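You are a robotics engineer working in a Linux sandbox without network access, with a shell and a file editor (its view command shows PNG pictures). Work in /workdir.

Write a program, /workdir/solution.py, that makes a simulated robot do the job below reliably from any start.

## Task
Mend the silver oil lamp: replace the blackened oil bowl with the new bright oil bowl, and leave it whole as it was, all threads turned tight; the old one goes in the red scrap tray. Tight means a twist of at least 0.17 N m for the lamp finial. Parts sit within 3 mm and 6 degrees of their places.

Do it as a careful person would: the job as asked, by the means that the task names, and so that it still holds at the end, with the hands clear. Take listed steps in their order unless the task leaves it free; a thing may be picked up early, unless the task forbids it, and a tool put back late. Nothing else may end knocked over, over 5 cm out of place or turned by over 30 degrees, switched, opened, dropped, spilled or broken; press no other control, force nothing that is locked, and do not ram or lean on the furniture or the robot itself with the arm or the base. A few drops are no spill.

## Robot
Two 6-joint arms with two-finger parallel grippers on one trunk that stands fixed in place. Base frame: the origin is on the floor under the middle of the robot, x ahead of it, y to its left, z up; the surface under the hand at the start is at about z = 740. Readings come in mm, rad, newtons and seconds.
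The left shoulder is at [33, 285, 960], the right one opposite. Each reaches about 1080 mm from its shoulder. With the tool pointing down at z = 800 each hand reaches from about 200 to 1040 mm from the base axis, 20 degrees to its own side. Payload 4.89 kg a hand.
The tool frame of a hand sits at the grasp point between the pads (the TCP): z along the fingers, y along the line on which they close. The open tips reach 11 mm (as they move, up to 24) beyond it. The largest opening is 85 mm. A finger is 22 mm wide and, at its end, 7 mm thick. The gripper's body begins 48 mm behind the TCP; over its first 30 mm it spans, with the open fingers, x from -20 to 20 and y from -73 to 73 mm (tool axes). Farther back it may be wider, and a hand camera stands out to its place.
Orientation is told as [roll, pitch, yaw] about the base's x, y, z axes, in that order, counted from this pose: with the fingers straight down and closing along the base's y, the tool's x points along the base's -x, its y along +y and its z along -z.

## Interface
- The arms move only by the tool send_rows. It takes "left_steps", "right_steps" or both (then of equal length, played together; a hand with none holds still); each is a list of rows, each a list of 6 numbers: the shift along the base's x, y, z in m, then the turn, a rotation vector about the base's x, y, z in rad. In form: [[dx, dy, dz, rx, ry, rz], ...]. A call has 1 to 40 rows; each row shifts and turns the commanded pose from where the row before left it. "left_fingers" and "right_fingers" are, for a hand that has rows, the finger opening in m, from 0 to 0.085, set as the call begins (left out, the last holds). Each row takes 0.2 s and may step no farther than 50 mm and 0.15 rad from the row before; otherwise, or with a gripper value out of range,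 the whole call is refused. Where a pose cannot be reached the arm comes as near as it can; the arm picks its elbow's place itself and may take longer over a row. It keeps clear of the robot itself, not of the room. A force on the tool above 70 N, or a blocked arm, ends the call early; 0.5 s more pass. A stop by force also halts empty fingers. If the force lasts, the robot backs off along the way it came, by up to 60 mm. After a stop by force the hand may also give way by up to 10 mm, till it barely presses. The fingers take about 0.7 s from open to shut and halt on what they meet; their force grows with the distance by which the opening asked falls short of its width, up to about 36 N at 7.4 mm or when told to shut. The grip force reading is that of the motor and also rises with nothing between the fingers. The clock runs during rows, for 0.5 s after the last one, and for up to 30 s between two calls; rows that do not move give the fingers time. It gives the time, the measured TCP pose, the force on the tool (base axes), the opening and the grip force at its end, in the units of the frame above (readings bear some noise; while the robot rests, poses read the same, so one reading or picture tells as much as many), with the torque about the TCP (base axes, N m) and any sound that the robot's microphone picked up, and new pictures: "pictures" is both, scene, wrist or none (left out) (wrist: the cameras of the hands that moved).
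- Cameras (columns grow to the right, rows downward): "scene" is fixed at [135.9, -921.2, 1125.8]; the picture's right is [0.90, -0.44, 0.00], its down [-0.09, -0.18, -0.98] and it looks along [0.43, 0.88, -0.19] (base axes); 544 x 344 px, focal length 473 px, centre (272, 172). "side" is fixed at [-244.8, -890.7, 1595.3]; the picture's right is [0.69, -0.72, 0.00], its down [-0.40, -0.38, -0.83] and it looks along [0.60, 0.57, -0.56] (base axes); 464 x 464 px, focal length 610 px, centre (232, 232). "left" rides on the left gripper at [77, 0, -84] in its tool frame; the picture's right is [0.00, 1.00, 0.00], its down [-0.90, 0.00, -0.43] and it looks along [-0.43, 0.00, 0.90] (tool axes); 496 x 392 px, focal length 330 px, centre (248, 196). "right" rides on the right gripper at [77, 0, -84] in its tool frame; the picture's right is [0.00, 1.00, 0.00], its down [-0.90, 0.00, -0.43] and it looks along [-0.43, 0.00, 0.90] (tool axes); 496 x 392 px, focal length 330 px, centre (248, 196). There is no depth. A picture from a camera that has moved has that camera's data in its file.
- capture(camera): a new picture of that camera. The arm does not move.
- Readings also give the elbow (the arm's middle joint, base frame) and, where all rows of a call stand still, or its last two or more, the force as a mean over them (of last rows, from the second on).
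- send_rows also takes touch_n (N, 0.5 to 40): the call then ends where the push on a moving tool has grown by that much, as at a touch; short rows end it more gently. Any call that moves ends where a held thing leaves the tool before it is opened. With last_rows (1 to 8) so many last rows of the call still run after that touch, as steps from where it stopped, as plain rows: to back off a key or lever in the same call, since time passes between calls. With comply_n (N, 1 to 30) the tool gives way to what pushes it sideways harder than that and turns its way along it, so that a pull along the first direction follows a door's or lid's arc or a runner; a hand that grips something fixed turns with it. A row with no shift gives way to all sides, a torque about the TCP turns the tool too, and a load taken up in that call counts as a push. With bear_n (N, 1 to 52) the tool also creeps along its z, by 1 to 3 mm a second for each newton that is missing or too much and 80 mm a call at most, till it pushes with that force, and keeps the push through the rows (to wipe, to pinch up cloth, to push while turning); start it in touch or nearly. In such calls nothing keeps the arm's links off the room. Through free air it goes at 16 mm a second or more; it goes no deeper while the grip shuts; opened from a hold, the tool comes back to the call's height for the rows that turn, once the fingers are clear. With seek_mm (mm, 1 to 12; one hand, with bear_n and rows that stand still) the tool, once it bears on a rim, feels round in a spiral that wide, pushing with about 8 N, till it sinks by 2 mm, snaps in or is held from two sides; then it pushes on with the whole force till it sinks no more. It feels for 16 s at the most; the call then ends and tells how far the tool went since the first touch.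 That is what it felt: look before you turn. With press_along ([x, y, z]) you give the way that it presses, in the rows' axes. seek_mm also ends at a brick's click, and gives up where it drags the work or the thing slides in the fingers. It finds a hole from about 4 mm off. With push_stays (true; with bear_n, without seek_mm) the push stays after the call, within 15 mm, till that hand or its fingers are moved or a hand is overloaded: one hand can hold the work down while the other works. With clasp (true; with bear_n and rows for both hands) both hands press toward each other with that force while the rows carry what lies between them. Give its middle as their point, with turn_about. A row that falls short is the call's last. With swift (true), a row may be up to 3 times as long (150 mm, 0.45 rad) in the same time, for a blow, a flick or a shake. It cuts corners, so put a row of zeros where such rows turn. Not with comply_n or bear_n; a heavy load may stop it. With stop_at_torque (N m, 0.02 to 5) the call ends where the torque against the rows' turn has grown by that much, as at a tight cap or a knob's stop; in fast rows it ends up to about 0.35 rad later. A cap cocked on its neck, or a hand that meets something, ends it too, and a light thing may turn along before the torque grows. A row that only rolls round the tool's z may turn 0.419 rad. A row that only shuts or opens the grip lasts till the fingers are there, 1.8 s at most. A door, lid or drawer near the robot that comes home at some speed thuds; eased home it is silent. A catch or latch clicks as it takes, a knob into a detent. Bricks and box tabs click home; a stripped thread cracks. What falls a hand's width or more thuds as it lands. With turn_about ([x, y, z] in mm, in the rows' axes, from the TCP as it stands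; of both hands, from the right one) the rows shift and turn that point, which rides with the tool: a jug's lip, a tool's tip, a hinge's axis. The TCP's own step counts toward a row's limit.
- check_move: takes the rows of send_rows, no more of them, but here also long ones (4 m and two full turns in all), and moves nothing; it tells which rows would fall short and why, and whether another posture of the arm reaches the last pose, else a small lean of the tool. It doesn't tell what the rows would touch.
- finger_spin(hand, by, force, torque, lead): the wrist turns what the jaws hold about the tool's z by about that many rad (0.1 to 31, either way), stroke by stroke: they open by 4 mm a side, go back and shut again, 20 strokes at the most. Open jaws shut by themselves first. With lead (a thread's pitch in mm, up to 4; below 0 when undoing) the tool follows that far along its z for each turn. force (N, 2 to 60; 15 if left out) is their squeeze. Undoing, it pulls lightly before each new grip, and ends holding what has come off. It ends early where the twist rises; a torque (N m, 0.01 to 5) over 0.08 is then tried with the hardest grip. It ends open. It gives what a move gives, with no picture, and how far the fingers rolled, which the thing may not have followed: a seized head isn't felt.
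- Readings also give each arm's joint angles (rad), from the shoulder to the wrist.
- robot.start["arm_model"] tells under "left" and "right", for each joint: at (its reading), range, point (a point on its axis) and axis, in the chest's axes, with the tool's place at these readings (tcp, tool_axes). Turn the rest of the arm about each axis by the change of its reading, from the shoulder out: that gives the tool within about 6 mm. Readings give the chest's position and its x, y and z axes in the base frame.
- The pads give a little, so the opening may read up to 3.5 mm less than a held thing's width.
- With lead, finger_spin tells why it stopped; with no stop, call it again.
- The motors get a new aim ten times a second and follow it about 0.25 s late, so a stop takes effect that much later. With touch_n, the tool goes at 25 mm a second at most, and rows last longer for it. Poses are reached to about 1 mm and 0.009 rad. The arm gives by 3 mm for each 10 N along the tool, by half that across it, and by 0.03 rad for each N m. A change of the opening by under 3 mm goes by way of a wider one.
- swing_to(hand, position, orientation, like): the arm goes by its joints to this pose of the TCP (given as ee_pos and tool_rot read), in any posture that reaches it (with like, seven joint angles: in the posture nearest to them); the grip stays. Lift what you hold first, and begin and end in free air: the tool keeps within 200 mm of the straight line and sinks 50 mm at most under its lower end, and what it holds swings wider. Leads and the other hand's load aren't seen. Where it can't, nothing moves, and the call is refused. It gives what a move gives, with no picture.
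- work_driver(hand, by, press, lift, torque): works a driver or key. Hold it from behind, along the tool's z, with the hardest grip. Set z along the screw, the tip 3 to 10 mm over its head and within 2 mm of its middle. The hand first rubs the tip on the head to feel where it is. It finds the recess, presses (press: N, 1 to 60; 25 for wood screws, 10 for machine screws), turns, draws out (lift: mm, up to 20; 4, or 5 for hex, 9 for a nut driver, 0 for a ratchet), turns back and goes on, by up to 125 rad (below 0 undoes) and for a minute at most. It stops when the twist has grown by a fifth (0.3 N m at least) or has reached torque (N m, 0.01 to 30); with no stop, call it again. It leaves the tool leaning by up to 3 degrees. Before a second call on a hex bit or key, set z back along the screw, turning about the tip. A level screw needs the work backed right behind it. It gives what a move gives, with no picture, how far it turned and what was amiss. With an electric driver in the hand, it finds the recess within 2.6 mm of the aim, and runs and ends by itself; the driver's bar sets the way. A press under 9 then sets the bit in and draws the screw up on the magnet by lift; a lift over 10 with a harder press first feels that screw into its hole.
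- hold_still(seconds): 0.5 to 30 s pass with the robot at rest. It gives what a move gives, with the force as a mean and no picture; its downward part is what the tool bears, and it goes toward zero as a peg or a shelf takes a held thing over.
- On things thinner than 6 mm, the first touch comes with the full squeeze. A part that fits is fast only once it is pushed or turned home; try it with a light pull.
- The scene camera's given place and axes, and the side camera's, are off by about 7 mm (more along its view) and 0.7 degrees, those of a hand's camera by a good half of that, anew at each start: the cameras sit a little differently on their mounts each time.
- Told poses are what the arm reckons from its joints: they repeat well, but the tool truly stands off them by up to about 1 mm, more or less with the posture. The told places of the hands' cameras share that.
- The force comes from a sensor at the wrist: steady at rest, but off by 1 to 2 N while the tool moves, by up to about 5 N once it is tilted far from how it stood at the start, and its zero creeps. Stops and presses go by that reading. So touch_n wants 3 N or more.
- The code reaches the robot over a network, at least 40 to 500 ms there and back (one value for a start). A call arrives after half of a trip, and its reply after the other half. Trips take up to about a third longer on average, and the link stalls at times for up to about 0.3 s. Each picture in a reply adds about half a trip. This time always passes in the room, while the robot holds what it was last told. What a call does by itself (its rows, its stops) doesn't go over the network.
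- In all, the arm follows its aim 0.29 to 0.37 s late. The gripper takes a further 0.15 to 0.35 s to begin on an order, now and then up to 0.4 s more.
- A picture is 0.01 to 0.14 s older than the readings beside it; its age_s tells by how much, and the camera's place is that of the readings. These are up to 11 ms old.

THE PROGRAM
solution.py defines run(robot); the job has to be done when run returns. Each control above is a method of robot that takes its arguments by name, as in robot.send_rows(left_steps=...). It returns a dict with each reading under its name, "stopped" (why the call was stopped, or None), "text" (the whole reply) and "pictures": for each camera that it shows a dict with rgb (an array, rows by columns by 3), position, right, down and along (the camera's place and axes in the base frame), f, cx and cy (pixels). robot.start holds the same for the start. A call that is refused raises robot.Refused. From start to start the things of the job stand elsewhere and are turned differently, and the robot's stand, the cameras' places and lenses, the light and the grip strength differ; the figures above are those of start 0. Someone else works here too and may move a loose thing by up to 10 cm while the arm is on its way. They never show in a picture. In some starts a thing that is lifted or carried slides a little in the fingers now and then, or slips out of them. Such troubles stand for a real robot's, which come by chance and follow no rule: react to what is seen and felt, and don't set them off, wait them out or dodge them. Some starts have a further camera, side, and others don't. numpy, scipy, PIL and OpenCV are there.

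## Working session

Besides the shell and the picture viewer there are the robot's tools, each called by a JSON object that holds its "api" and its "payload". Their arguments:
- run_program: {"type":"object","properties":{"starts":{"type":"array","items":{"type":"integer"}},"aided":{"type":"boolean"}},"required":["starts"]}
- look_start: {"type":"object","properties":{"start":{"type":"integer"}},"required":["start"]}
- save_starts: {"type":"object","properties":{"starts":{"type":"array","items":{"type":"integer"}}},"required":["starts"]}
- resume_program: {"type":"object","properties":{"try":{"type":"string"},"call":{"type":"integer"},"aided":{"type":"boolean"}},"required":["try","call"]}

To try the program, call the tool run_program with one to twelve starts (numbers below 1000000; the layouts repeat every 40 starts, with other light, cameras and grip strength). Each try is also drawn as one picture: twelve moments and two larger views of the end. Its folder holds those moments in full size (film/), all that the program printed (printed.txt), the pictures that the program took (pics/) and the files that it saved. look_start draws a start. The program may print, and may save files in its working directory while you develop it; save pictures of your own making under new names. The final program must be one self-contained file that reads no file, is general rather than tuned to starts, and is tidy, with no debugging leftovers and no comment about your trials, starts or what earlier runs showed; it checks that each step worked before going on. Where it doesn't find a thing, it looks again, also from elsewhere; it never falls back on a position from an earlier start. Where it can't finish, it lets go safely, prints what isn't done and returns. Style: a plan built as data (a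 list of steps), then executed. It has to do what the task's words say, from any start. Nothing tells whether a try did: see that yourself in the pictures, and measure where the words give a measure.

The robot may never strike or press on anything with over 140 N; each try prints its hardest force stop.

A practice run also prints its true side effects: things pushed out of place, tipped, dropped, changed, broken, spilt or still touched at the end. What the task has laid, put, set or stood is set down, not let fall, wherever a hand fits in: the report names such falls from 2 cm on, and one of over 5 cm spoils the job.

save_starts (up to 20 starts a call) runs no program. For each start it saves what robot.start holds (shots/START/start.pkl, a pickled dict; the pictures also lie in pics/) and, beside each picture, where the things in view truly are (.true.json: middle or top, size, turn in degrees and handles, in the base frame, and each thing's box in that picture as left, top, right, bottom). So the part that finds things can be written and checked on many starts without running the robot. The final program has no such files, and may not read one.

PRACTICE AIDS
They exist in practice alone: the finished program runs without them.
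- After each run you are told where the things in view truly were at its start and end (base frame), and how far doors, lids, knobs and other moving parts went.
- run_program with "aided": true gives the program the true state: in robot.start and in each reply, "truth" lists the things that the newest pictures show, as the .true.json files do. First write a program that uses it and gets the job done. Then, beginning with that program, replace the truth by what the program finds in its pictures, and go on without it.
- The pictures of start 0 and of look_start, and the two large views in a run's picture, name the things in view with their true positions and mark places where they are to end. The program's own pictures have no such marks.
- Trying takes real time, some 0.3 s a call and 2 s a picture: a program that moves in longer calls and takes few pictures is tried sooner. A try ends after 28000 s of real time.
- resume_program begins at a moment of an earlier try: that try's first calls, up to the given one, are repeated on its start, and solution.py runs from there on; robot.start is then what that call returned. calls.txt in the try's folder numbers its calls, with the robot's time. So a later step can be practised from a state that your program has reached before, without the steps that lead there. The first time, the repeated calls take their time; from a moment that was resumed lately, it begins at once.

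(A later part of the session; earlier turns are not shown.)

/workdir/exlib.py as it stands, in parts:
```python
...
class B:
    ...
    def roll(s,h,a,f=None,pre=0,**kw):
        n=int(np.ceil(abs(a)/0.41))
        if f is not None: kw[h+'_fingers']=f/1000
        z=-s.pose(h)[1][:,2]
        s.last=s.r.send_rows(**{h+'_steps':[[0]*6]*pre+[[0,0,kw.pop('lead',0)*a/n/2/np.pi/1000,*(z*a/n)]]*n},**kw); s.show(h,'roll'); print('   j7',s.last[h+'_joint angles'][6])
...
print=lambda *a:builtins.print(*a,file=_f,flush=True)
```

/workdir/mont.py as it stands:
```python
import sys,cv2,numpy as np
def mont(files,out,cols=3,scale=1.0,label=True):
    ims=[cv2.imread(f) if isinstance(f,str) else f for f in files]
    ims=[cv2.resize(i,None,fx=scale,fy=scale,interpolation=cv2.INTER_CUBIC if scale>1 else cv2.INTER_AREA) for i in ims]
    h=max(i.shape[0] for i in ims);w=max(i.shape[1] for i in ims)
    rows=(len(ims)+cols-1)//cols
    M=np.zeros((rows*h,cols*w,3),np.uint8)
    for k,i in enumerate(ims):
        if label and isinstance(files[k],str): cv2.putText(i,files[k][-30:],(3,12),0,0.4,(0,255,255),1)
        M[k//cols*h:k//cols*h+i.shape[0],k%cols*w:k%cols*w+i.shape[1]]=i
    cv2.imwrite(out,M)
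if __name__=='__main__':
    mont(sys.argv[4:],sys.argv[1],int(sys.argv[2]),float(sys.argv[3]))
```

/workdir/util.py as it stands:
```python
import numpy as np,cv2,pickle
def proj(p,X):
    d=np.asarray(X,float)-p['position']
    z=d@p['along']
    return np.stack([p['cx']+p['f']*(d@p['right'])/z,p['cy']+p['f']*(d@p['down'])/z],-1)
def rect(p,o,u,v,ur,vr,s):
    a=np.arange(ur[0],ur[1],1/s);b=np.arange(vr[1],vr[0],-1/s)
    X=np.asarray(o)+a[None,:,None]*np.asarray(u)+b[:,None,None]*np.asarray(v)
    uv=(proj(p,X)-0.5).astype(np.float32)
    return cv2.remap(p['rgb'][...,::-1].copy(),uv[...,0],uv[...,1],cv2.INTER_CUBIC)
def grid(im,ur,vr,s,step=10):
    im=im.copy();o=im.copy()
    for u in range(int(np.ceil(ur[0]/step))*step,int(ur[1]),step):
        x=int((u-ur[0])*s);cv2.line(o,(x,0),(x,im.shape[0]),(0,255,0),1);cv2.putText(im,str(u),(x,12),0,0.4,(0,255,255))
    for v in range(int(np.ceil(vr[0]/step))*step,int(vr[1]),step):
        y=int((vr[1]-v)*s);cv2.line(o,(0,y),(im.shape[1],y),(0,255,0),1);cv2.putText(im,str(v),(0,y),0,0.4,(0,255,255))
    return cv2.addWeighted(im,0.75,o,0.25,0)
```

```bash
cd /workdir; cat > shape.py <<'E'
from util import *
from scipy.spatial.transform import Rotation as Ro
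from scipy.optimize import least_squares
from scipy import ndimage as nd
np.set_printoptions(suppress=True,linewidth=200,precision=2)
S=pickle.load(open('runs/003_start1/shots.pkl','rb'))
P=[o['pictures'][c] for c,o in S]
P0=pickle.load(open('shots/1/start.pkl','rb'))['pictures']['left']
def cam(p,c):
    R=np.stack([p['right'],p['down'],p['along']],1);R2=R@Ro.from_rotvec(np.array(c[3:6])/1000).as_matrix()
    return dict(p,position=p['position']+R@c[:3],right=R2[:,0],down=R2[:,1],along=R2[:,2],f=p['f']*(1+c[6]/100),k=c[7]/100)
def pj(p,X):
    uv=proj(p,X)-[p['cx'],p['cy']];r2=(uv**2).sum(-1,keepdims=True)/p['f']**2
    return uv*(1+p['k']*r2)+[p['cx'],p['cy']]
th=np.radians(np.arange(0,360,1.5));kn=np.array([0,3,6,9,12,15,18,24,36.])
def curves(x):
    bx,by,yaw,fx,fy,rh,rf,zf=x[8:16];rr=x[16:25];zz=np.interp(kn,[0,9,18,36],x[25:29])
    d=np.abs((np.degrees(th)+36)%72-36);r=np.interp(d,kn,rr);z=np.interp(d,kn,zz);a=th+np.radians(yaw)
    C=lambda x,y,r,z,a:np.stack([x+r*np.cos(a),y+r*np.sin(a),z+0*a],1)
    return dict(rim=(C(bx,by,r,752+z,a),1),hole=(C(bx,by,rh,786,th[::5]),-1),foot=(C(fx,fy,rf,752+zf,th),1))
V=[(P[0],'rim hole foot'),(P[1],'rim hole'),(P[2],'rim hole foot'),(P[3],'hole rim'),(P[4],'rim hole foot'),(P0,'rim hole foot'),(P[8],'foot rim'),(P[7],'rim')]
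x=np.array([0,0,0,0,0,0,0,0,519,-3,25,430,-153,3.4,52,3,47.5,47,45,43,42,41.5,41,41,41,16,16,16,16.])
for it,k in enumerate((9,6,4,3,2,2)):
    obs=[]
    for p,ns in V:
        q=cam(p,x);im=p['rgb'].astype(np.float32)
        for n in ns.split():
            X,pol=curves(x)[n];uv=pj(q,X);t=np.roll(uv,-1,0)-np.roll(uv,1,0);N=np.stack([t[:,1],-t[:,0]],1);N/=np.linalg.norm(N,axis=1)[:,None]
            if ((uv-uv.mean(0))*N).sum()<0:N=-N
            s=np.arange(-k-1,k+1.01,.125);pts=uv[:,None]+s[None,:,None]*N[:,None]-.5
            v=nd.map_coordinates(im[...,0],[pts[...,1],pts[...,0]],order=1,cval=np.nan)
            g=-pol*nd.gaussian_filter1d(v,5,order=1,axis=1)*8;ok=~np.isnan(g).any(1);g=np.nan_to_num(g);j=g.argmax(1);ok&=(g.max(1)>15)&(abs(s[j])<k)
            e=uv+N*s[j][:,None]
            if pol>0:
                o=np.clip((e+3*N).astype(int),0,[495,391]);c=im[o[:,1],o[:,0]];ok&=c[:,2]>1.15*c[:,0]
            if n=='hole' and it==0: continue
            obs.append((p,n,ok,e,N))
    def res(x):
        c=curves(x);return np.concatenate([((pj(cam(p,x),c[n][0])-e)*N).sum(1)[ok] for p,n,ok,e,N in obs]+[x[:3]/3*.3,x[3:6]/5*.3])
    r=least_squares(res,x,loss='cauchy',f_scale=k/5);x=r.x
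print('cam',x[:8],'\nobj',x[8:16],'\nr',x[16:25],'z',x[25:],np.median(abs(r.fun)))
c=curves(x)
for p,n,ok,e,N in obs:
    d=((pj(cam(p,x),c[n][0])-e)*N).sum(1)[ok];print(n,ok.sum(),np.round([np.median(d),np.median(abs(d))],2),end='; ')
from mont import mont
u=[np.sin(np.radians(70)),np.cos(np.radians(70)),0]
ims=[grid(rect(cam(P[10],x),[*x[11:13],0],u,[0,0,1],(-22,22),(892,976),14),(-22,22),(892,976),14,5),grid(rect(cam(P[7],x),[*x[11:13],919],[1,0,0],[0,1,0],(-22,22),(-22,22),14),(-22,22),(-22,22),14,5),grid(rect(cam(P[7],x),[*x[11:13],882],[1,0,0],[0,1,0],(-55,55),(-55,55),5.5),(-55,55),(-55,55),5.5,10)]
mont(ims,'v/a.png',3)
E
python3 shape.py
```

```text
cam [ 1.13 -2.65  0.46  0.86 -2.54 -0.83 -0.11  0.25] 
obj [ 517.85   -2.27   24.85  429.   -153.91  -35.93   51.9     5.3 ] 
r [48.93 48.35 46.78 44.94 43.53 42.73 42.39 42.28 42.29] z [14.13 14.12 14.12 14.11] 0.1260075240176325
rim 240 [0.   0.13]; hole 4 [0.52 1.31]; foot 63 [0.38 0.38]; rim 240 [0.13 0.14]; hole 2 [1.09 1.09]; rim 227 [0.   0.13]; hole 23 [0.02 0.35]; foot 35 [-0.24  0.24]; hole 0 [nan nan]; rim 215 [-0.12  0.13]; rim 240 [-0.    0.13]; hole 7 [0.63 0.76]; foot 185 [-0.12  0.12]; rim 240 [-0.12  0.13]; hole 7 [-0.62  0.62]; foot 158 [0.   0.13]; foot 116 [-0.    0.12]; rim 111 [-0.    0.12]; rim 169 [0.   0.12]; 
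numpy/_core/fromnumeric.py:3860: RuntimeWarning: Mean of empty slice.
  return _methods._mean(a, axis=axis, dtype=dtype,
numpy/_core/_methods.py:144: RuntimeWarning: invalid value encountered in scalar divide
  ret = ret.dtype.type(ret / rcount)
```

View /workdir/v/a.png

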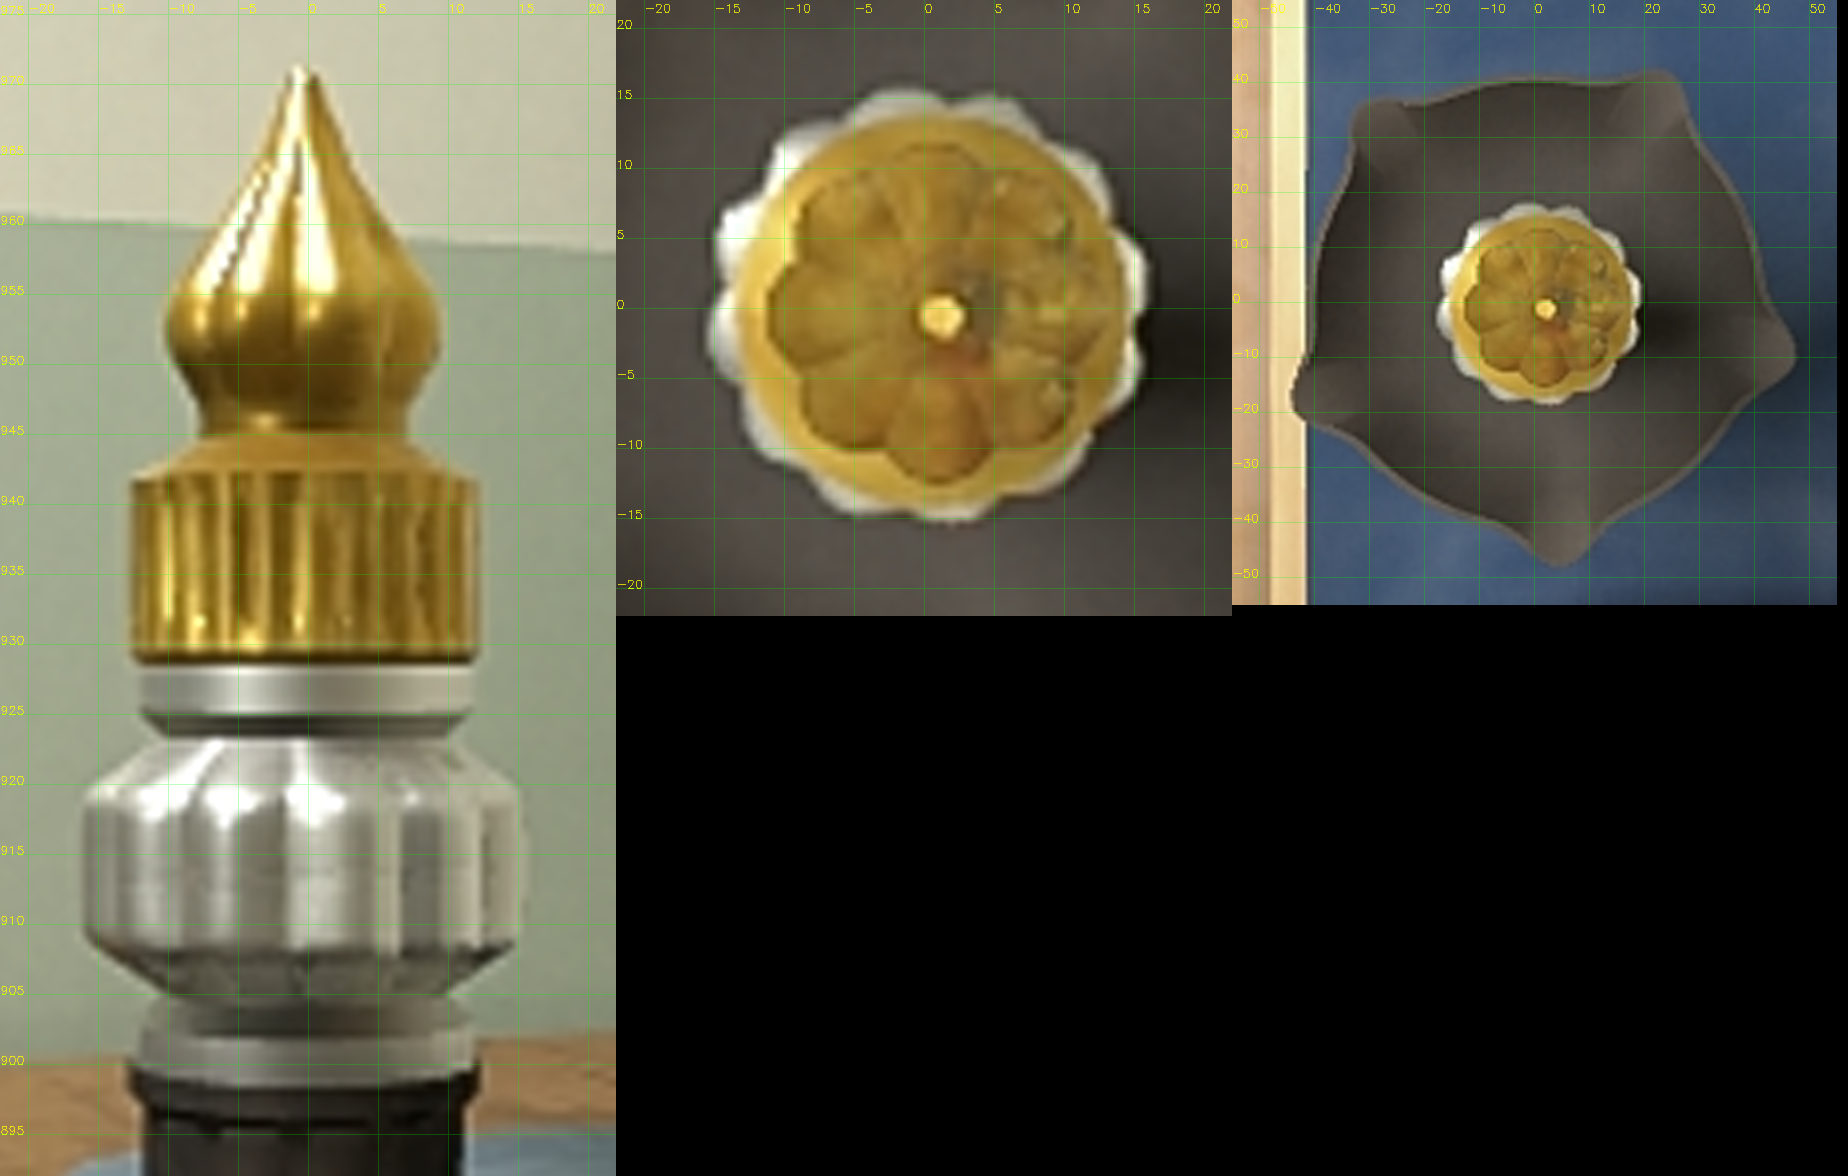

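```bash
cd /workdir; sed -i 's/+\[x\[:3\]\/3\*.3,x\[3:6\]\/5\*.3\])/+[x[:3]\/3*.3,x[3:6]\/5*.3,[x[13]-3.4]])/; s/if n==.hole. and it==0: continue/pass/' shape.py; python3 shape.py
```

```text
cam [ 1.04 -2.78  0.69  0.76 -2.53 -0.59 -0.14  0.26] 
obj [ 517.79   -2.37   24.84  428.93 -153.91    3.41   51.89    5.21] 
r [48.91 48.32 46.75 44.93 43.52 42.71 42.36 42.26 42.27] z [14.02 14.   14.   13.98] 0.126147512845684
rim 240 [-0.    0.13]; hole 48 [-0.    0.12]; foot 63 [0.26 0.26]; rim 240 [0.12 0.24]; hole 48 [-0.13  0.19]; rim 228 [0.01 0.13]; hole 48 [-0.01  0.12]; foot 36 [-0.23  0.23]; hole 48 [0.12 0.13]; rim 215 [-0.13  0.13]; rim 240 [-0.    0.13]; hole 48 [0.12 0.12]; foot 185 [-0.12  0.12]; rim 240 [-0.12  0.12]; hole 48 [0.13 0.13]; foot 158 [0.   0.19]; foot 116 [-0.01  0.12]; rim 111 [0.   0.12]; rim 169 [-0.    0.12]; 
```

```bash
cd /workdir; cat > cols.py <<'E'
from util import *
import json,glob
np.set_printoptions(suppress=True,linewidth=200,precision=2)
D={}
for s in range(30):
    d=pickle.load(open(f'shots/{s}/start.pkl','rb'))
    th={}
    for f in glob.glob(f'shots/{s}/pics/*.true.json'):
        for t in json.load(open(f))['things']: th[t['name']]=t
    for c,p in d['pictures'].items():
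        seen={t['name'] for t in json.load(open(f'shots/{s}/pics/000_{c}.true.json'))['things'] if 'box' in t}
        im=cv2.GaussianBlur(p['rgb'],(0,0),1).astype(float)
        r,g,b=im.transpose(2,0,1)
        m=(b>1.25*g)&(b>1.45*r)&(b>30)
        if m.sum()<1500: print('few',s,c,m.sum());continue
        med=np.median(im[m],0);k='w' if c in('left','right') else 's'
        D.setdefault('board'+k,[]).append([*med,med[2]/med[1],med[2]/med[0]])
        n=im*np.array([45,62,95])/med
        def take(name,X):
            uv=proj(p,X).astype(int);ok=(uv[:,0]>=0)&(uv[:,0]<im.shape[1])&(uv[:,1]>=0)&(uv[:,1]<(255 if k=='w' else im.shape[0]))
            if ok.all():
                v=np.median(n[uv[:,1],uv[:,0]],0);D.setdefault(name+k,[]).append([*v,v[0]/v[1],v[1]/v[2]])
        a=np.linspace(0,6.28,30);ring=lambda r:np.stack([r*np.cos(a),r*np.sin(a),0*a],1)
        take('tray',th['scrap tray']['top']+ring(40))
        take('new',th['bright oil bowl']['centre']+ring(28)-[0,0,4])
        take('old',th['blackened oil bowl']['centre']+ring(30)-[0,0,4])
        take('fin',th['lamp finial']['centre']+ring(6)-[0,0,8])
        take('foot',th['lamp foot']['centre']+ring(42)-[0,0,87])
        if 'folded blue t-shirt' in th: take('shirt',th['folded blue t-shirt']['centre']+ring(60)+[0,0,10])
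        if 'blue work board' in th: take('wood',th['blue work board']['centre']+ring(10)+[-100,-360,-6]);take('green',th['blue work board']['centre']+ring(10)+[185,250,-6])
for k in sorted(D):
    v=np.array(D[k]);print(k,len(v),'min',v.min(0),'med',np.median(v,0),'max',v.max(0))
E
python3 cols.py
```

```text
few 29 side 2
boards 59 min [32.   40.   52.    1.26  1.52] med [47.   58.   75.    1.3   1.66] max [ 66.    85.   111.     1.36   1.89]
boardw 60 min [39.   51.   67.    1.26  1.54] med [52.   66.5  88.    1.3   1.67] max [ 72.   92.  122.    1.4   2. ]
fins 59 min [55.23 45.35 26.39  0.92  0.89] med [116.59  98.84  51.51   1.2    1.95] max [167.4  151.06 100.4    1.33   3.08]
finw 15 min [107.54  86.47  37.42   1.16   1.52] med [122.42 101.93  44.14   1.2    2.25] max [146.72 125.97  82.84   1.25   2.43]
foots 59 min [101.76 106.78 103.03   0.92   0.93] med [134.54 137.01 141.37   0.97   0.97] max [166.36 169.09 173.62   1.01   1.04]
footw 22 min [ 97.25 101.57 106.04   0.93   0.95] med [119.93 122.86 125.74   0.97   0.97] max [137.34 143.68 150.61   1.01   1.02]
greens 15 min [51.59 65.38 66.23  0.78  0.94] med [65.77 79.71 79.17  0.8   0.99] max [124.09 116.25  99.91   1.07   1.16]
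greenw 10 min [50.25 64.42 65.84  0.78  0.96] med [62.96 79.9  81.46  0.78  0.98] max [ 94.94 102.94 107.39   0.92   1.  ]
news 59 min [57.86 59.13 64.71  0.9   0.91] med [137.93 144.46 149.81   0.96   0.97] max [169.5  178.15 193.96   1.01   1.01]
neww 32 min [130.12 137.83 141.2    0.94   0.92] med [146.59 151.05 161.     0.97   0.94] max [165.   172.8  183.4    0.99   1.  ]
olds 59 min [31.68 30.47 29.13  0.92  0.88] med [47.41 45.39 46.14  1.03  0.98] max [66.06 65.62 66.38  1.14  1.07]
oldw 16 min [43.09 42.07 41.26  1.01  0.96] med [47.36 45.4  45.53  1.03  0.99] max [50.4  49.94 51.04  1.08  1.06]
shirts 4 min [ 82.21 106.15 131.03   0.77   0.79] med [ 88.18 110.24 138.6    0.8    0.8 ] max [ 93.75 116.12 142.5    0.81   0.81]
shirtw 7 min [ 70.77  92.09 114.66   0.76   0.79] med [ 72.69  94.55 119.9    0.77   0.8 ] max [ 80.43 101.55 125.81   0.79   0.81]
trays 59 min [54.73 47.91 48.17  1.04  0.88] med [131.79  62.98  62.39   2.08   0.99] max [159.38 104.67 118.96   2.26   1.07]
trayw 20 min [109.69  54.92  55.29   1.66   0.9 ] med [143.02  77.38  82.56   1.84   0.94] max [155.25  88.57  96.19   2.05   1.02]
woods 11 min [83.18 76.09 58.2   1.09  1.01] med [128.94 103.18  78.43   1.24   1.32] max [153.66 122.81  95.49   1.28   1.36]
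woodw 2 min [138.46 113.96  92.93   1.2    1.23] med [141.27 116.94  94.45   1.21   1.24] max [144.08 119.92  95.96   1.22   1.25]
```

```bash
cd /workdir && ls && cat exlib.py && cat util.py && cat solution.py | head -150
```

```text
cols.py
exlib.py
lg.sh
mont.py
pics
runs
shape.py
shots
solution.py
start0
summ.py
util.py
v
import numpy as np, pickle
from scipy.spatial.transform import Rotation as Ro
R0=np.diag([-1.,1,-1])
def RR(az,lean=0):
    return Ro.from_euler('z',az,degrees=True).as_matrix()@Ro.from_euler('y',-lean,degrees=True).as_matrix()@R0
class B:
    def __init__(s,robot):
        s.r=robot; s.last=robot.start; s.shots=[]; s.T={}; s.tr(robot.start)
    def tr(s,o):
        for t in o.get('truth',[]): s.T[t['name']]=t
    def pose(s,h):
        return np.array(s.last[h+'_ee_pos']),Ro.from_euler('xyz',s.last[h+'_tool_rot']).as_matrix()@R0
    def show(s,h,tag=''):
        o=s.last; s.tr(o)
        std=('time_s','left_','right_','chest')
        extra=[l for l in o['text'].split('\n') if (not l.startswith(std) or 'mean' in l and l.startswith(h)) and 'allow' not in l]
        print(tag,h[0],o['time_s'],o[h+'_ee_pos'],o[h+'_tool_rot'],'F',o[h+'_wrist_force'],'T',o[h+'_ft_torque'],'w',o[h+'_gripper_width'],o[h+'_grip_force'],o['stopped'],extra)
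    def rows(s,h,p,R,v=35):
        p0,Ra=s.pose(h)
        if R is None: R=Ra
        d=np.array(p)-p0; w=Ro.from_matrix(R@Ra.T).as_rotvec()
        n=int(max(1,np.ceil(np.linalg.norm(d)/v),np.ceil(np.linalg.norm(w)/0.12)))
        return [list(d/n/1000)+list(w/n)]*n
    def go(s,h,p,R=None,v=35,f=None,**kw):
        if f is not None: kw[h+'_fingers']=f/1000
        s.last=s.r.send_rows(**{h+'_steps':s.rows(h,p,R,v)+[[0]*6]*2},**kw); s.show(h,'go')
    def rel(s,h,d,n=4,w=(0,0,0),**kw):
        s.last=s.r.send_rows(**{h+'_steps':[list(np.array(d)/n/1000)+list(np.array(w)/n)]*n+[[0]*6]*2},**kw); s.show(h,'rel')
    def grip(s,h,f,n=6):
        s.last=s.r.send_rows(**{h+'_steps':[[0]*6]*n,h+'_fingers':f/1000}); s.show(h,'grip')
    def spin(s,h,**kw):
        s.last=s.r.finger_spin(hand=h,**kw); s.show(h,'spin')
    def snap(s,c):
        o=s.r.capture(camera=c); s.shots.append((c,o,s.last)); s.tr(o)
        print('   truth',*['%s %d,%d,%d y%d t%d;'%(t['name'].split()[-1][:4]+t['name'][:2],*t['centre'],t['yaw'],t['tilt']) for t in o.get('truth',[]) if ('lamp' in t['name'] or 'bowl' in t['name']) and 'leaf' not in t['name']])
        return o
    def save(s): pickle.dump(s.shots,open('shots.pkl','wb'))
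    def fine(s,h,p,R,n=3):
        for i in range(n):
            p0,Ra=s.pose(h)
            if np.linalg.norm(p0-p)<0.25 and Ro.from_matrix(R@Ra.T).magnitude()<0.003: break
            s.last=s.r.send_rows(**{h+'_steps':s.rows(h,p,R)}); s.show(h,'fine')
    def roll(s,h,a,f=None,pre=0,**kw):
        n=int(np.ceil(abs(a)/0.41))
        if f is not None: kw[h+'_fingers']=f/1000
        z=-s.pose(h)[1][:,2]
        s.last=s.r.send_rows(**{h+'_steps':[[0]*6]*pre+[[0,0,kw.pop('lead',0)*a/n/2/np.pi/1000,*(z*a/n)]]*n},**kw); s.show(h,'roll'); print('   j7',s.last[h+'_joint angles'][6])
import builtins
_f=open('log.txt','w')
print=lambda *a:builtins.print(*a,file=_f,flush=True)
import numpy as np,cv2,pickle
def proj(p,X):
    d=np.asarray(X,float)-p['position']
    z=d@p['along']
    return np.stack([p['cx']+p['f']*(d@p['right'])/z,p['cy']+p['f']*(d@p['down'])/z],-1)
def rect(p,o,u,v,ur,vr,s):
    a=np.arange(ur[0],ur[1],1/s);b=np.arange(vr[1],vr[0],-1/s)
    X=np.asarray(o)+a[None,:,None]*np.asarray(u)+b[:,None,None]*np.asarray(v)
    uv=(proj(p,X)-0.5).astype(np.float32)
    return cv2.remap(p['rgb'][...,::-1].copy(),uv[...,0],uv[...,1],cv2.INTER_CUBIC)
def grid(im,ur,vr,s,step=10):
    im=im.copy();o=im.copy()
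    for u in range(int(np.ceil(ur[0]/step))*step,int(ur[1]),step):
        x=int((u-ur[0])*s);cv2.line(o,(x,0),(x,im.shape[0]),(0,255,0),1);cv2.putText(im,str(u),(x,12),0,0.4,(0,255,255))
    for v in range(int(np.ceil(vr[0]/step))*step,int(vr[1]),step):
        y=int((vr[1]-v)*s);cv2.line(o,(0,y),(im.shape[1],y),(0,255,0),1);cv2.putText(im,str(v),(0,y),0,0.4,(0,255,255))
    return cv2.addWeighted(im,0.75,o,0.25,0)
import numpy as np, pickle
from scipy.spatial.transform import Rotation as Ro
R0=np.diag([-1.,1,-1])
def RR(az,lean=0):
    return Ro.from_euler('z',az,degrees=True).as_matrix()@Ro.from_euler('y',-lean,degrees=True).as_matrix()@R0
class B:
    def __init__(s,robot):
        s.r=robot; s.last=robot.start; s.shots=[]; s.T={}; s.tr(robot.start)
    def tr(s,o):
        for t in o.get('truth',[]): s.T[t['name']]=t
    def pose(s,h):
        return np.array(s.last[h+'_ee_pos']),Ro.from_euler('xyz',s.last[h+'_tool_rot']).as_matrix()@R0
    def show(s,h,tag=''):
        o=s.last; s.tr(o)
        std=('time_s','left_','right_','chest')
        extra=[l for l in o['text'].split('\n') if (not l.startswith(std) or 'mean' in l and l.startswith(h)) and 'allow' not in l]
        print(tag,h[0],o['time_s'],o[h+'_ee_pos'],o[h+'_tool_rot'],'F',o[h+'_wrist_force'],'T',o[h+'_ft_torque'],'w',o[h+'_gripper_width'],o[h+'_grip_force'],o['stopped'],extra)
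    def rows(s,h,p,R,v=35):
        p0,Ra=s.pose(h)
        if R is None: R=Ra
        d=np.array(p)-p0; w=Ro.from_matrix(R@Ra.T).as_rotvec()
        n=int(max(1,np.ceil(np.linalg.norm(d)/v),np.ceil(np.linalg.norm(w)/0.12)))
        return [list(d/n/1000)+list(w/n)]*n
    def go(s,h,p,R=None,v=35,f=None,**kw):
        if f is not None: kw[h+'_fingers']=f/1000
        s.last=s.r.send_rows(**{h+'_steps':s.rows(h,p,R,v)+[[0]*6]*2},**kw); s.show(h,'go')
    def rel(s,h,d,n=4,w=(0,0,0),**kw):
        s.last=s.r.send_rows(**{h+'_steps':[list(np.array(d)/n/1000)+list(np.array(w)/n)]*n+[[0]*6]*2},**kw); s.show(h,'rel')
    def grip(s,h,f,n=6):
        s.last=s.r.send_rows(**{h+'_steps':[[0]*6]*n,h+'_fingers':f/1000}); s.show(h,'grip')
    def spin(s,h,**kw):
        s.last=s.r.finger_spin(hand=h,**kw); s.show(h,'spin')
    def snap(s,c):
        o=s.r.capture(camera=c); s.shots.append((c,o,s.last)); s.tr(o)
        print('   truth',*['%s %d,%d,%d y%d t%d;'%(t['name'].split()[-1][:4]+t['name'][:2],*t['centre'],t['yaw'],t['tilt']) for t in o.get('truth',[]) if ('lamp' in t['name'] or 'bowl' in t['name']) and 'leaf' not in t['name']])
        return o
    def save(s): pickle.dump(s.shots,open('shots.pkl','wb'))
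    def fine(s,h,p,R,n=3):
        for i in range(n):
            p0,Ra=s.pose(h)
            if np.linalg.norm(p0-p)<0.25 and Ro.from_matrix(R@Ra.T).magnitude()<0.003: break
            s.last=s.r.send_rows(**{h+'_steps':s.rows(h,p,R)}); s.show(h,'fine')
    def roll(s,h,a,f=None,pre=0,**kw):
        n=int(np.ceil(abs(a)/0.41))
        if f is not None: kw[h+'_fingers']=f/1000
        z=-s.pose(h)[1][:,2]
        s.last=s.r.send_rows(**{h+'_steps':[[0]*6]*pre+[[0,0,kw.pop('lead',0)*a/n/2/np.pi/1000,*(z*a/n)]]*n},**kw); s.show(h,'roll'); print('   j7',s.last[h+'_joint angles'][6])
import builtins
_f=open('log.txt','w')
print=lambda *a:builtins.print(*a,file=_f,flush=True)
def run(robot):
    b=B(robot);h='right'
    L=np.array([429.6,-152.2]);R3=RR(178)
    b.grip(h,36,3)
    z=956
    for i in range(5):
        b.go(h,[*L,z],R3);b.grip(h,0,3)
        b.last=robot.send_rows(right_steps=[[0,0,-0.14/6.283/1000,0,0,-0.14]]*39,stop_at_torque=0.09);b.show(h,'turn');b.snap(h)
        j=b.last[h+'_joint angles'][6];z-=(j+2.78)/6.283
        st=b.last['stopped']
        b.roll(h,j+2.78,f=36,pre=3)
        if st: break
    b.go(h,[*L,953],R3);b.grip(h,0,3)
    b.rel(h,[0,0,0],n=3,w=(0,0,0.03));b.rel(h,[0,0,0],n=3,w=(0,0,0.03));b.rel(h,[0,0,0],n=3,w=(0,0,0.5));b.snap(h)
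    for i in range(24):
        b.rel(h,[0,0,0],n=1,w=(0,0,-0.05))
        if i%2: b.snap(h)
        if abs(b.last[h+'_ft_torque'][2])>0.9: break
    b.save()
```

```bash
cd /workdir && cat shape.py && cat mont.py && cat lg.sh && cat summ.py && cat cols.py && ls runs
```

```text
from util import *
from scipy.spatial.transform import Rotation as Ro
from scipy.optimize import least_squares
from scipy import ndimage as nd
np.set_printoptions(suppress=True,linewidth=200,precision=2)
S=pickle.load(open('runs/003_start1/shots.pkl','rb'))
P=[o['pictures'][c] for c,o in S]
P0=pickle.load(open('shots/1/start.pkl','rb'))['pictures']['left']
def cam(p,c):
    R=np.stack([p['right'],p['down'],p['along']],1);R2=R@Ro.from_rotvec(np.array(c[3:6])/1000).as_matrix()
    return dict(p,position=p['position']+R@c[:3],right=R2[:,0],down=R2[:,1],along=R2[:,2],f=p['f']*(1+c[6]/100),k=c[7]/100)
def pj(p,X):
    uv=proj(p,X)-[p['cx'],p['cy']];r2=(uv**2).sum(-1,keepdims=True)/p['f']**2
    return uv*(1+p['k']*r2)+[p['cx'],p['cy']]
th=np.radians(np.arange(0,360,1.5));kn=np.array([0,3,6,9,12,15,18,24,36.])
def curves(x):
    bx,by,yaw,fx,fy,rh,rf,zf=x[8:16];rr=x[16:25];zz=np.interp(kn,[0,9,18,36],x[25:29])
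    d=np.abs((np.degrees(th)+36)%72-36);r=np.interp(d,kn,rr);z=np.interp(d,kn,zz);a=th+np.radians(yaw)
    C=lambda x,y,r,z,a:np.stack([x+r*np.cos(a),y+r*np.sin(a),z+0*a],1)
    return dict(rim=(C(bx,by,r,752+z,a),1),hole=(C(bx,by,rh,786,th[::5]),-1),foot=(C(fx,fy,rf,752+zf,th),1))
V=[(P[0],'rim hole foot'),(P[1],'rim hole'),(P[2],'rim hole foot'),(P[3],'hole rim'),(P[4],'rim hole foot'),(P0,'rim hole foot'),(P[8],'foot rim'),(P[7],'rim')]
x=np.array([0,0,0,0,0,0,0,0,519,-3,25,430,-153,3.4,52,3,47.5,47,45,43,42,41.5,41,41,41,16,16,16,16.])
for it,k in enumerate((9,6,4,3,2,2)):
    obs=[]
    for p,ns in V:
        q=cam(p,x);im=p['rgb'].astype(np.float32)
        for n in ns.split():
            X,pol=curves(x)[n];uv=pj(q,X);t=np.roll(uv,-1,0)-np.roll(uv,1,0);N=np.stack([t[:,1],-t[:,0]],1);N/=np.linalg.norm(N,axis=1)[:,None]
            if ((uv-uv.mean(0))*N).sum()<0:N=-N
            s=np.arange(-k-1,k+1.01,.125);pts=uv[:,None]+s[None,:,None]*N[:,None]-.5
            v=nd.map_coordinates(im[...,0],[pts[...,1],pts[...,0]],order=1,cval=np.nan)
            g=-pol*nd.gaussian_filter1d(v,5,order=1,axis=1)*8;ok=~np.isnan(g).any(1);g=np.nan_to_num(g);j=g.argmax(1);ok&=(g.max(1)>15)&(abs(s[j])<k)
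            e=uv+N*s[j][:,None]
            if pol>0:
                o=np.clip((e+3*N).astype(int),0,[495,391]);c=im[o[:,1],o[:,0]];ok&=c[:,2]>1.15*c[:,0]
            pass
            obs.append((p,n,ok,e,N))
    def res(x):
        c=curves(x);return np.concatenate([((pj(cam(p,x),c[n][0])-e)*N).sum(1)[ok] for p,n,ok,e,N in obs]+[x[:3]/3*.3,x[3:6]/5*.3,[x[13]-3.4]])
    r=least_squares(res,x,loss='cauchy',f_scale=k/5);x=r.x
print('cam',x[:8],'\nobj',x[8:16],'\nr',x[16:25],'z',x[25:],np.median(abs(r.fun)))
c=curves(x)
for p,n,ok,e,N in obs:
    d=((pj(cam(p,x),c[n][0])-e)*N).sum(1)[ok];print(n,ok.sum(),np.round([np.median(d),np.median(abs(d))],2),end='; ')
from mont import mont
u=[np.sin(np.radians(70)),np.cos(np.radians(70)),0]
ims=[grid(rect(cam(P[10],x),[*x[11:13],0],u,[0,0,1],(-22,22),(892,976),14),(-22,22),(892,976),14,5),grid(rect(cam(P[7],x),[*x[11:13],919],[1,0,0],[0,1,0],(-22,22),(-22,22),14),(-22,22),(-22,22),14,5),grid(rect(cam(P[7],x),[*x[11:13],882],[1,0,0],[0,1,0],(-55,55),(-55,55),5.5),(-55,55),(-55,55),5.5,10)]
mont(ims,'v/a.png',3)
import sys,cv2,numpy as np
def mont(files,out,cols=3,scale=1.0,label=True):
    ims=[cv2.imread(f) if isinstance(f,str) else f for f in files]
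    ims=[cv2.resize(i,None,fx=scale,fy=scale,interpolation=cv2.INTER_CUBIC if scale>1 else cv2.INTER_AREA) for i in ims]
    h=max(i.shape[0] for i in ims);w=max(i.shape[1] for i in ims)
    rows=(len(ims)+cols-1)//cols
    M=np.zeros((rows*h,cols*w,3),np.uint8)
    for k,i in enumerate(ims):
        if label and isinstance(files[k],str): cv2.putText(i,files[k][-30:],(3,12),0,0.4,(0,255,255),1)
        M[k//cols*h:k//cols*h+i.shape[0],k%cols*w:k%cols*w+i.shape[1]]=i
    cv2.imwrite(out,M)
if __name__=='__main__':
    mont(sys.argv[4:],sys.argv[1],int(sys.argv[2]),float(sys.argv[3]))
d=${1:-$(ls -d runs/* | tail -1)}; sed -E "s/'?(right|left)_mean force/mf/; s/ None / /; s/stemla [^;]*;//" $d/log.txt | cut -c1-${2:-260}
import json,pickle,glob,sys
import numpy as np
for s in range(30):
    d=pickle.load(open(f'shots/{s}/start.pkl','rb'))
    th={}
    for f in glob.glob(f'shots/{s}/pics/*.true.json'):
        for t in json.load(open(f))['things']: th[t['name']]=t
    print('==',s, 'L',d['left_ee_pos'],'R',d['right_ee_pos'],'scene',d['pictures']['scene']['position'], list(d['pictures']), d.get('chest position'))
    for n,t in th.items():
        if any(k in n for k in('lamp','bowl','tray')):
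            print('   ',n,t.get('centre',t.get('top')),t.get('size'),t.get('yaw'),t.get('tilt'),t.get('foot_top_z'))
    print('    others:',[(n,t.get('centre')) for n,t in th.items() if not any(k in n for k in('lamp','bowl','tray'))])
from util import *
import json,glob
np.set_printoptions(suppress=True,linewidth=200,precision=2)
D={}
for s in range(30):
    d=pickle.load(open(f'shots/{s}/start.pkl','rb'))
    th={}
    for f in glob.glob(f'shots/{s}/pics/*.true.json'):
        for t in json.load(open(f))['things']: th[t['name']]=t
    for c,p in d['pictures'].items():
        seen={t['name'] for t in json.load(open(f'shots/{s}/pics/000_{c}.true.json'))['things'] if 'box' in t}
        im=cv2.GaussianBlur(p['rgb'],(0,0),1).astype(float)
        r,g,b=im.transpose(2,0,1)
        m=(b>1.25*g)&(b>1.45*r)&(b>30)
        if m.sum()<1500: print('few',s,c,m.sum());continue
        med=np.median(im[m],0);k='w' if c in('left','right') else 's'
        D.setdefault('board'+k,[]).append([*med,med[2]/med[1],med[2]/med[0]])
        n=im*np.array([45,62,95])/med
        def take(name,X):
            uv=proj(p,X).astype(int);ok=(uv[:,0]>=0)&(uv[:,0]<im.shape[1])&(uv[:,1]>=0)&(uv[:,1]<(255 if k=='w' else im.shape[0]))
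            if ok.all():
                v=np.median(n[uv[:,1],uv[:,0]],0);D.setdefault(name+k,[]).append([*v,v[0]/v[1],v[1]/v[2]])
        a=np.linspace(0,6.28,30);ring=lambda r:np.stack([r*np.cos(a),r*np.sin(a),0*a],1)
        take('tray',th['scrap tray']['top']+ring(40))
        take('new',th['bright oil bowl']['centre']+ring(28)-[0,0,4])
        take('old',th['blackened oil bowl']['centre']+ring(30)-[0,0,4])
        take('fin',th['lamp finial']['centre']+ring(6)-[0,0,8])
        take('foot',th['lamp foot']['centre']+ring(42)-[0,0,87])
        if 'folded blue t-shirt' in th: take('shirt',th['folded blue t-shirt']['centre']+ring(60)+[0,0,10])
        if 'blue work board' in th: take('wood',th['blue work board']['centre']+ring(10)+[-100,-360,-6]);take('green',th['blue work board']['centre']+ring(10)+[185,250,-6])
for k in sorted(D):
    v=np.array(D[k]);print(k,len(v),'min',v.min(0),'med',np.median(v,0),'max',v.max(0))
003_start1
004_start1
005_start1
006_start1
006_start3
007_start1
008_start1
009_start1
010_start1
```

View /workdir/start0/pics/000_scene.png

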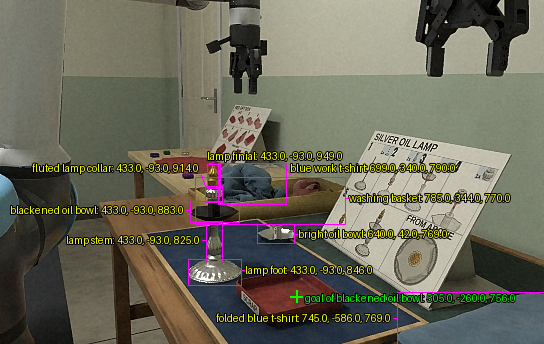

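```bash
cd /workdir && python3 mont.py v/a.png 5 0.72 $(for s in 0 1 2 3 4 5 6 7 8 9 10 11 12 13 14 15 16 17 18 19 20 21 22 23 24 25 26 27 28 29; do echo shots/$s/pics/000_scene.png; done) && ls runs/008_start1/pics | wc -l && python3 mont.py v/b.png 5 0.75 $(ls runs/008_start1/pics/*.png | head -25) && cat shots/0/pics/000_scene.true.json | head -c 3000
```

```text
56
{"time_s": 0.0, "things": [{"name": "lamp foot", "centre": [433.0, -93.0, 846.0], "size": [104.0, 104.0, 187.0], "yaw": -82.0, "tilt": 0, "foot_top_z": [752.0, 939.0], "box": [188, 259, 241, 285]}, {"name": "lamp stem", "centre": [433.0, -93.0, 825.0], "size": [30.0, 32.0, 82.0], "yaw": -82.0, "tilt": 0, "foot_top_z": [784.0, 866.0], "box": [206, 221, 222, 261]}, {"name": "bright oil bowl", "centre": [640.0, 42.0, 769.0], "size": [86.0, 90.0, 34.0], "yaw": -47.0, "tilt": 0, "foot_top_z": [752.0, 786.0], "box": [257, 224, 294, 243]}, {"name": "fluted lamp collar", "centre": [433.0, -93.0, 914.0], "size": [30.0, 32.0, 28.0], "yaw": -82.0, "tilt": 0, "foot_top_z": [900.0, 928.0], "box": [205, 186, 222, 202]}, {"name": "lamp finial", "centre": [433.0, -93.0, 949.0], "size": [25.0, 25.0, 42.0], "yaw": -82.0, "tilt": 0, "foot_top_z": [928.0, 970.0], "box": [207, 164, 220, 188]}, {"name": "blackened oil bowl", "centre": [433.0, -93.0, 883.0], "size": [86.0, 90.0, 34.0], "yaw": -82.0, "tilt": 0, "foot_top_z": [866.0, 900.0], "box": [190, 201, 239, 222]}, {"name": "scrap tray", "top": [505.0, -260.0, 756.0], "size": [134.0, 134.0], "yaw": -90.0}, {"name": "blue work t-shirt", "centre": [699.0, 340.0, 790.0], "corners": [[596.0, 245.0, 759.0], [794.0, 260.0, 749.0], [817.0, 387.0, 753.0], [613.0, 427.0, 811.0]], "top_z": 885.0, "own_corners": [[656.0, 241.0, 746.0], [675.0, 274.0, 745.0], [739.0, 244.0, 774.0], [724.0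, 244.0, 748.0]], "lies_open": 0.13, "neck": [720.0, 399.0, 822.0], "box": [218, 163, 286, 204]}, {"name": "folded blue t-shirt", "centre": [745.0, -586.0, 769.0], "size": [286.0, 372.0, 20.0], "yaw": -90.0, "tilt": 0, "foot_top_z": [760.0, 779.0], "box": [397, 292, 544, 344]}, {"name": "folded blue t-shirt", "centre": [759.0, -584.0, 749.0], "size": [286.0, 372.0, 20.0], "yaw": -91.0, "tilt": 0, "foot_top_z": [736.0, 762.0]}, {"name": "washing basket", "centre": [785.0, 344.0, 770.0], "size": [228.0, 450.0, 60.0], "yaw": -90.0, "tilt": 0, "foot_top_z": [740.0, 800.0], "box": [195, 177, 345, 224]}]}
```

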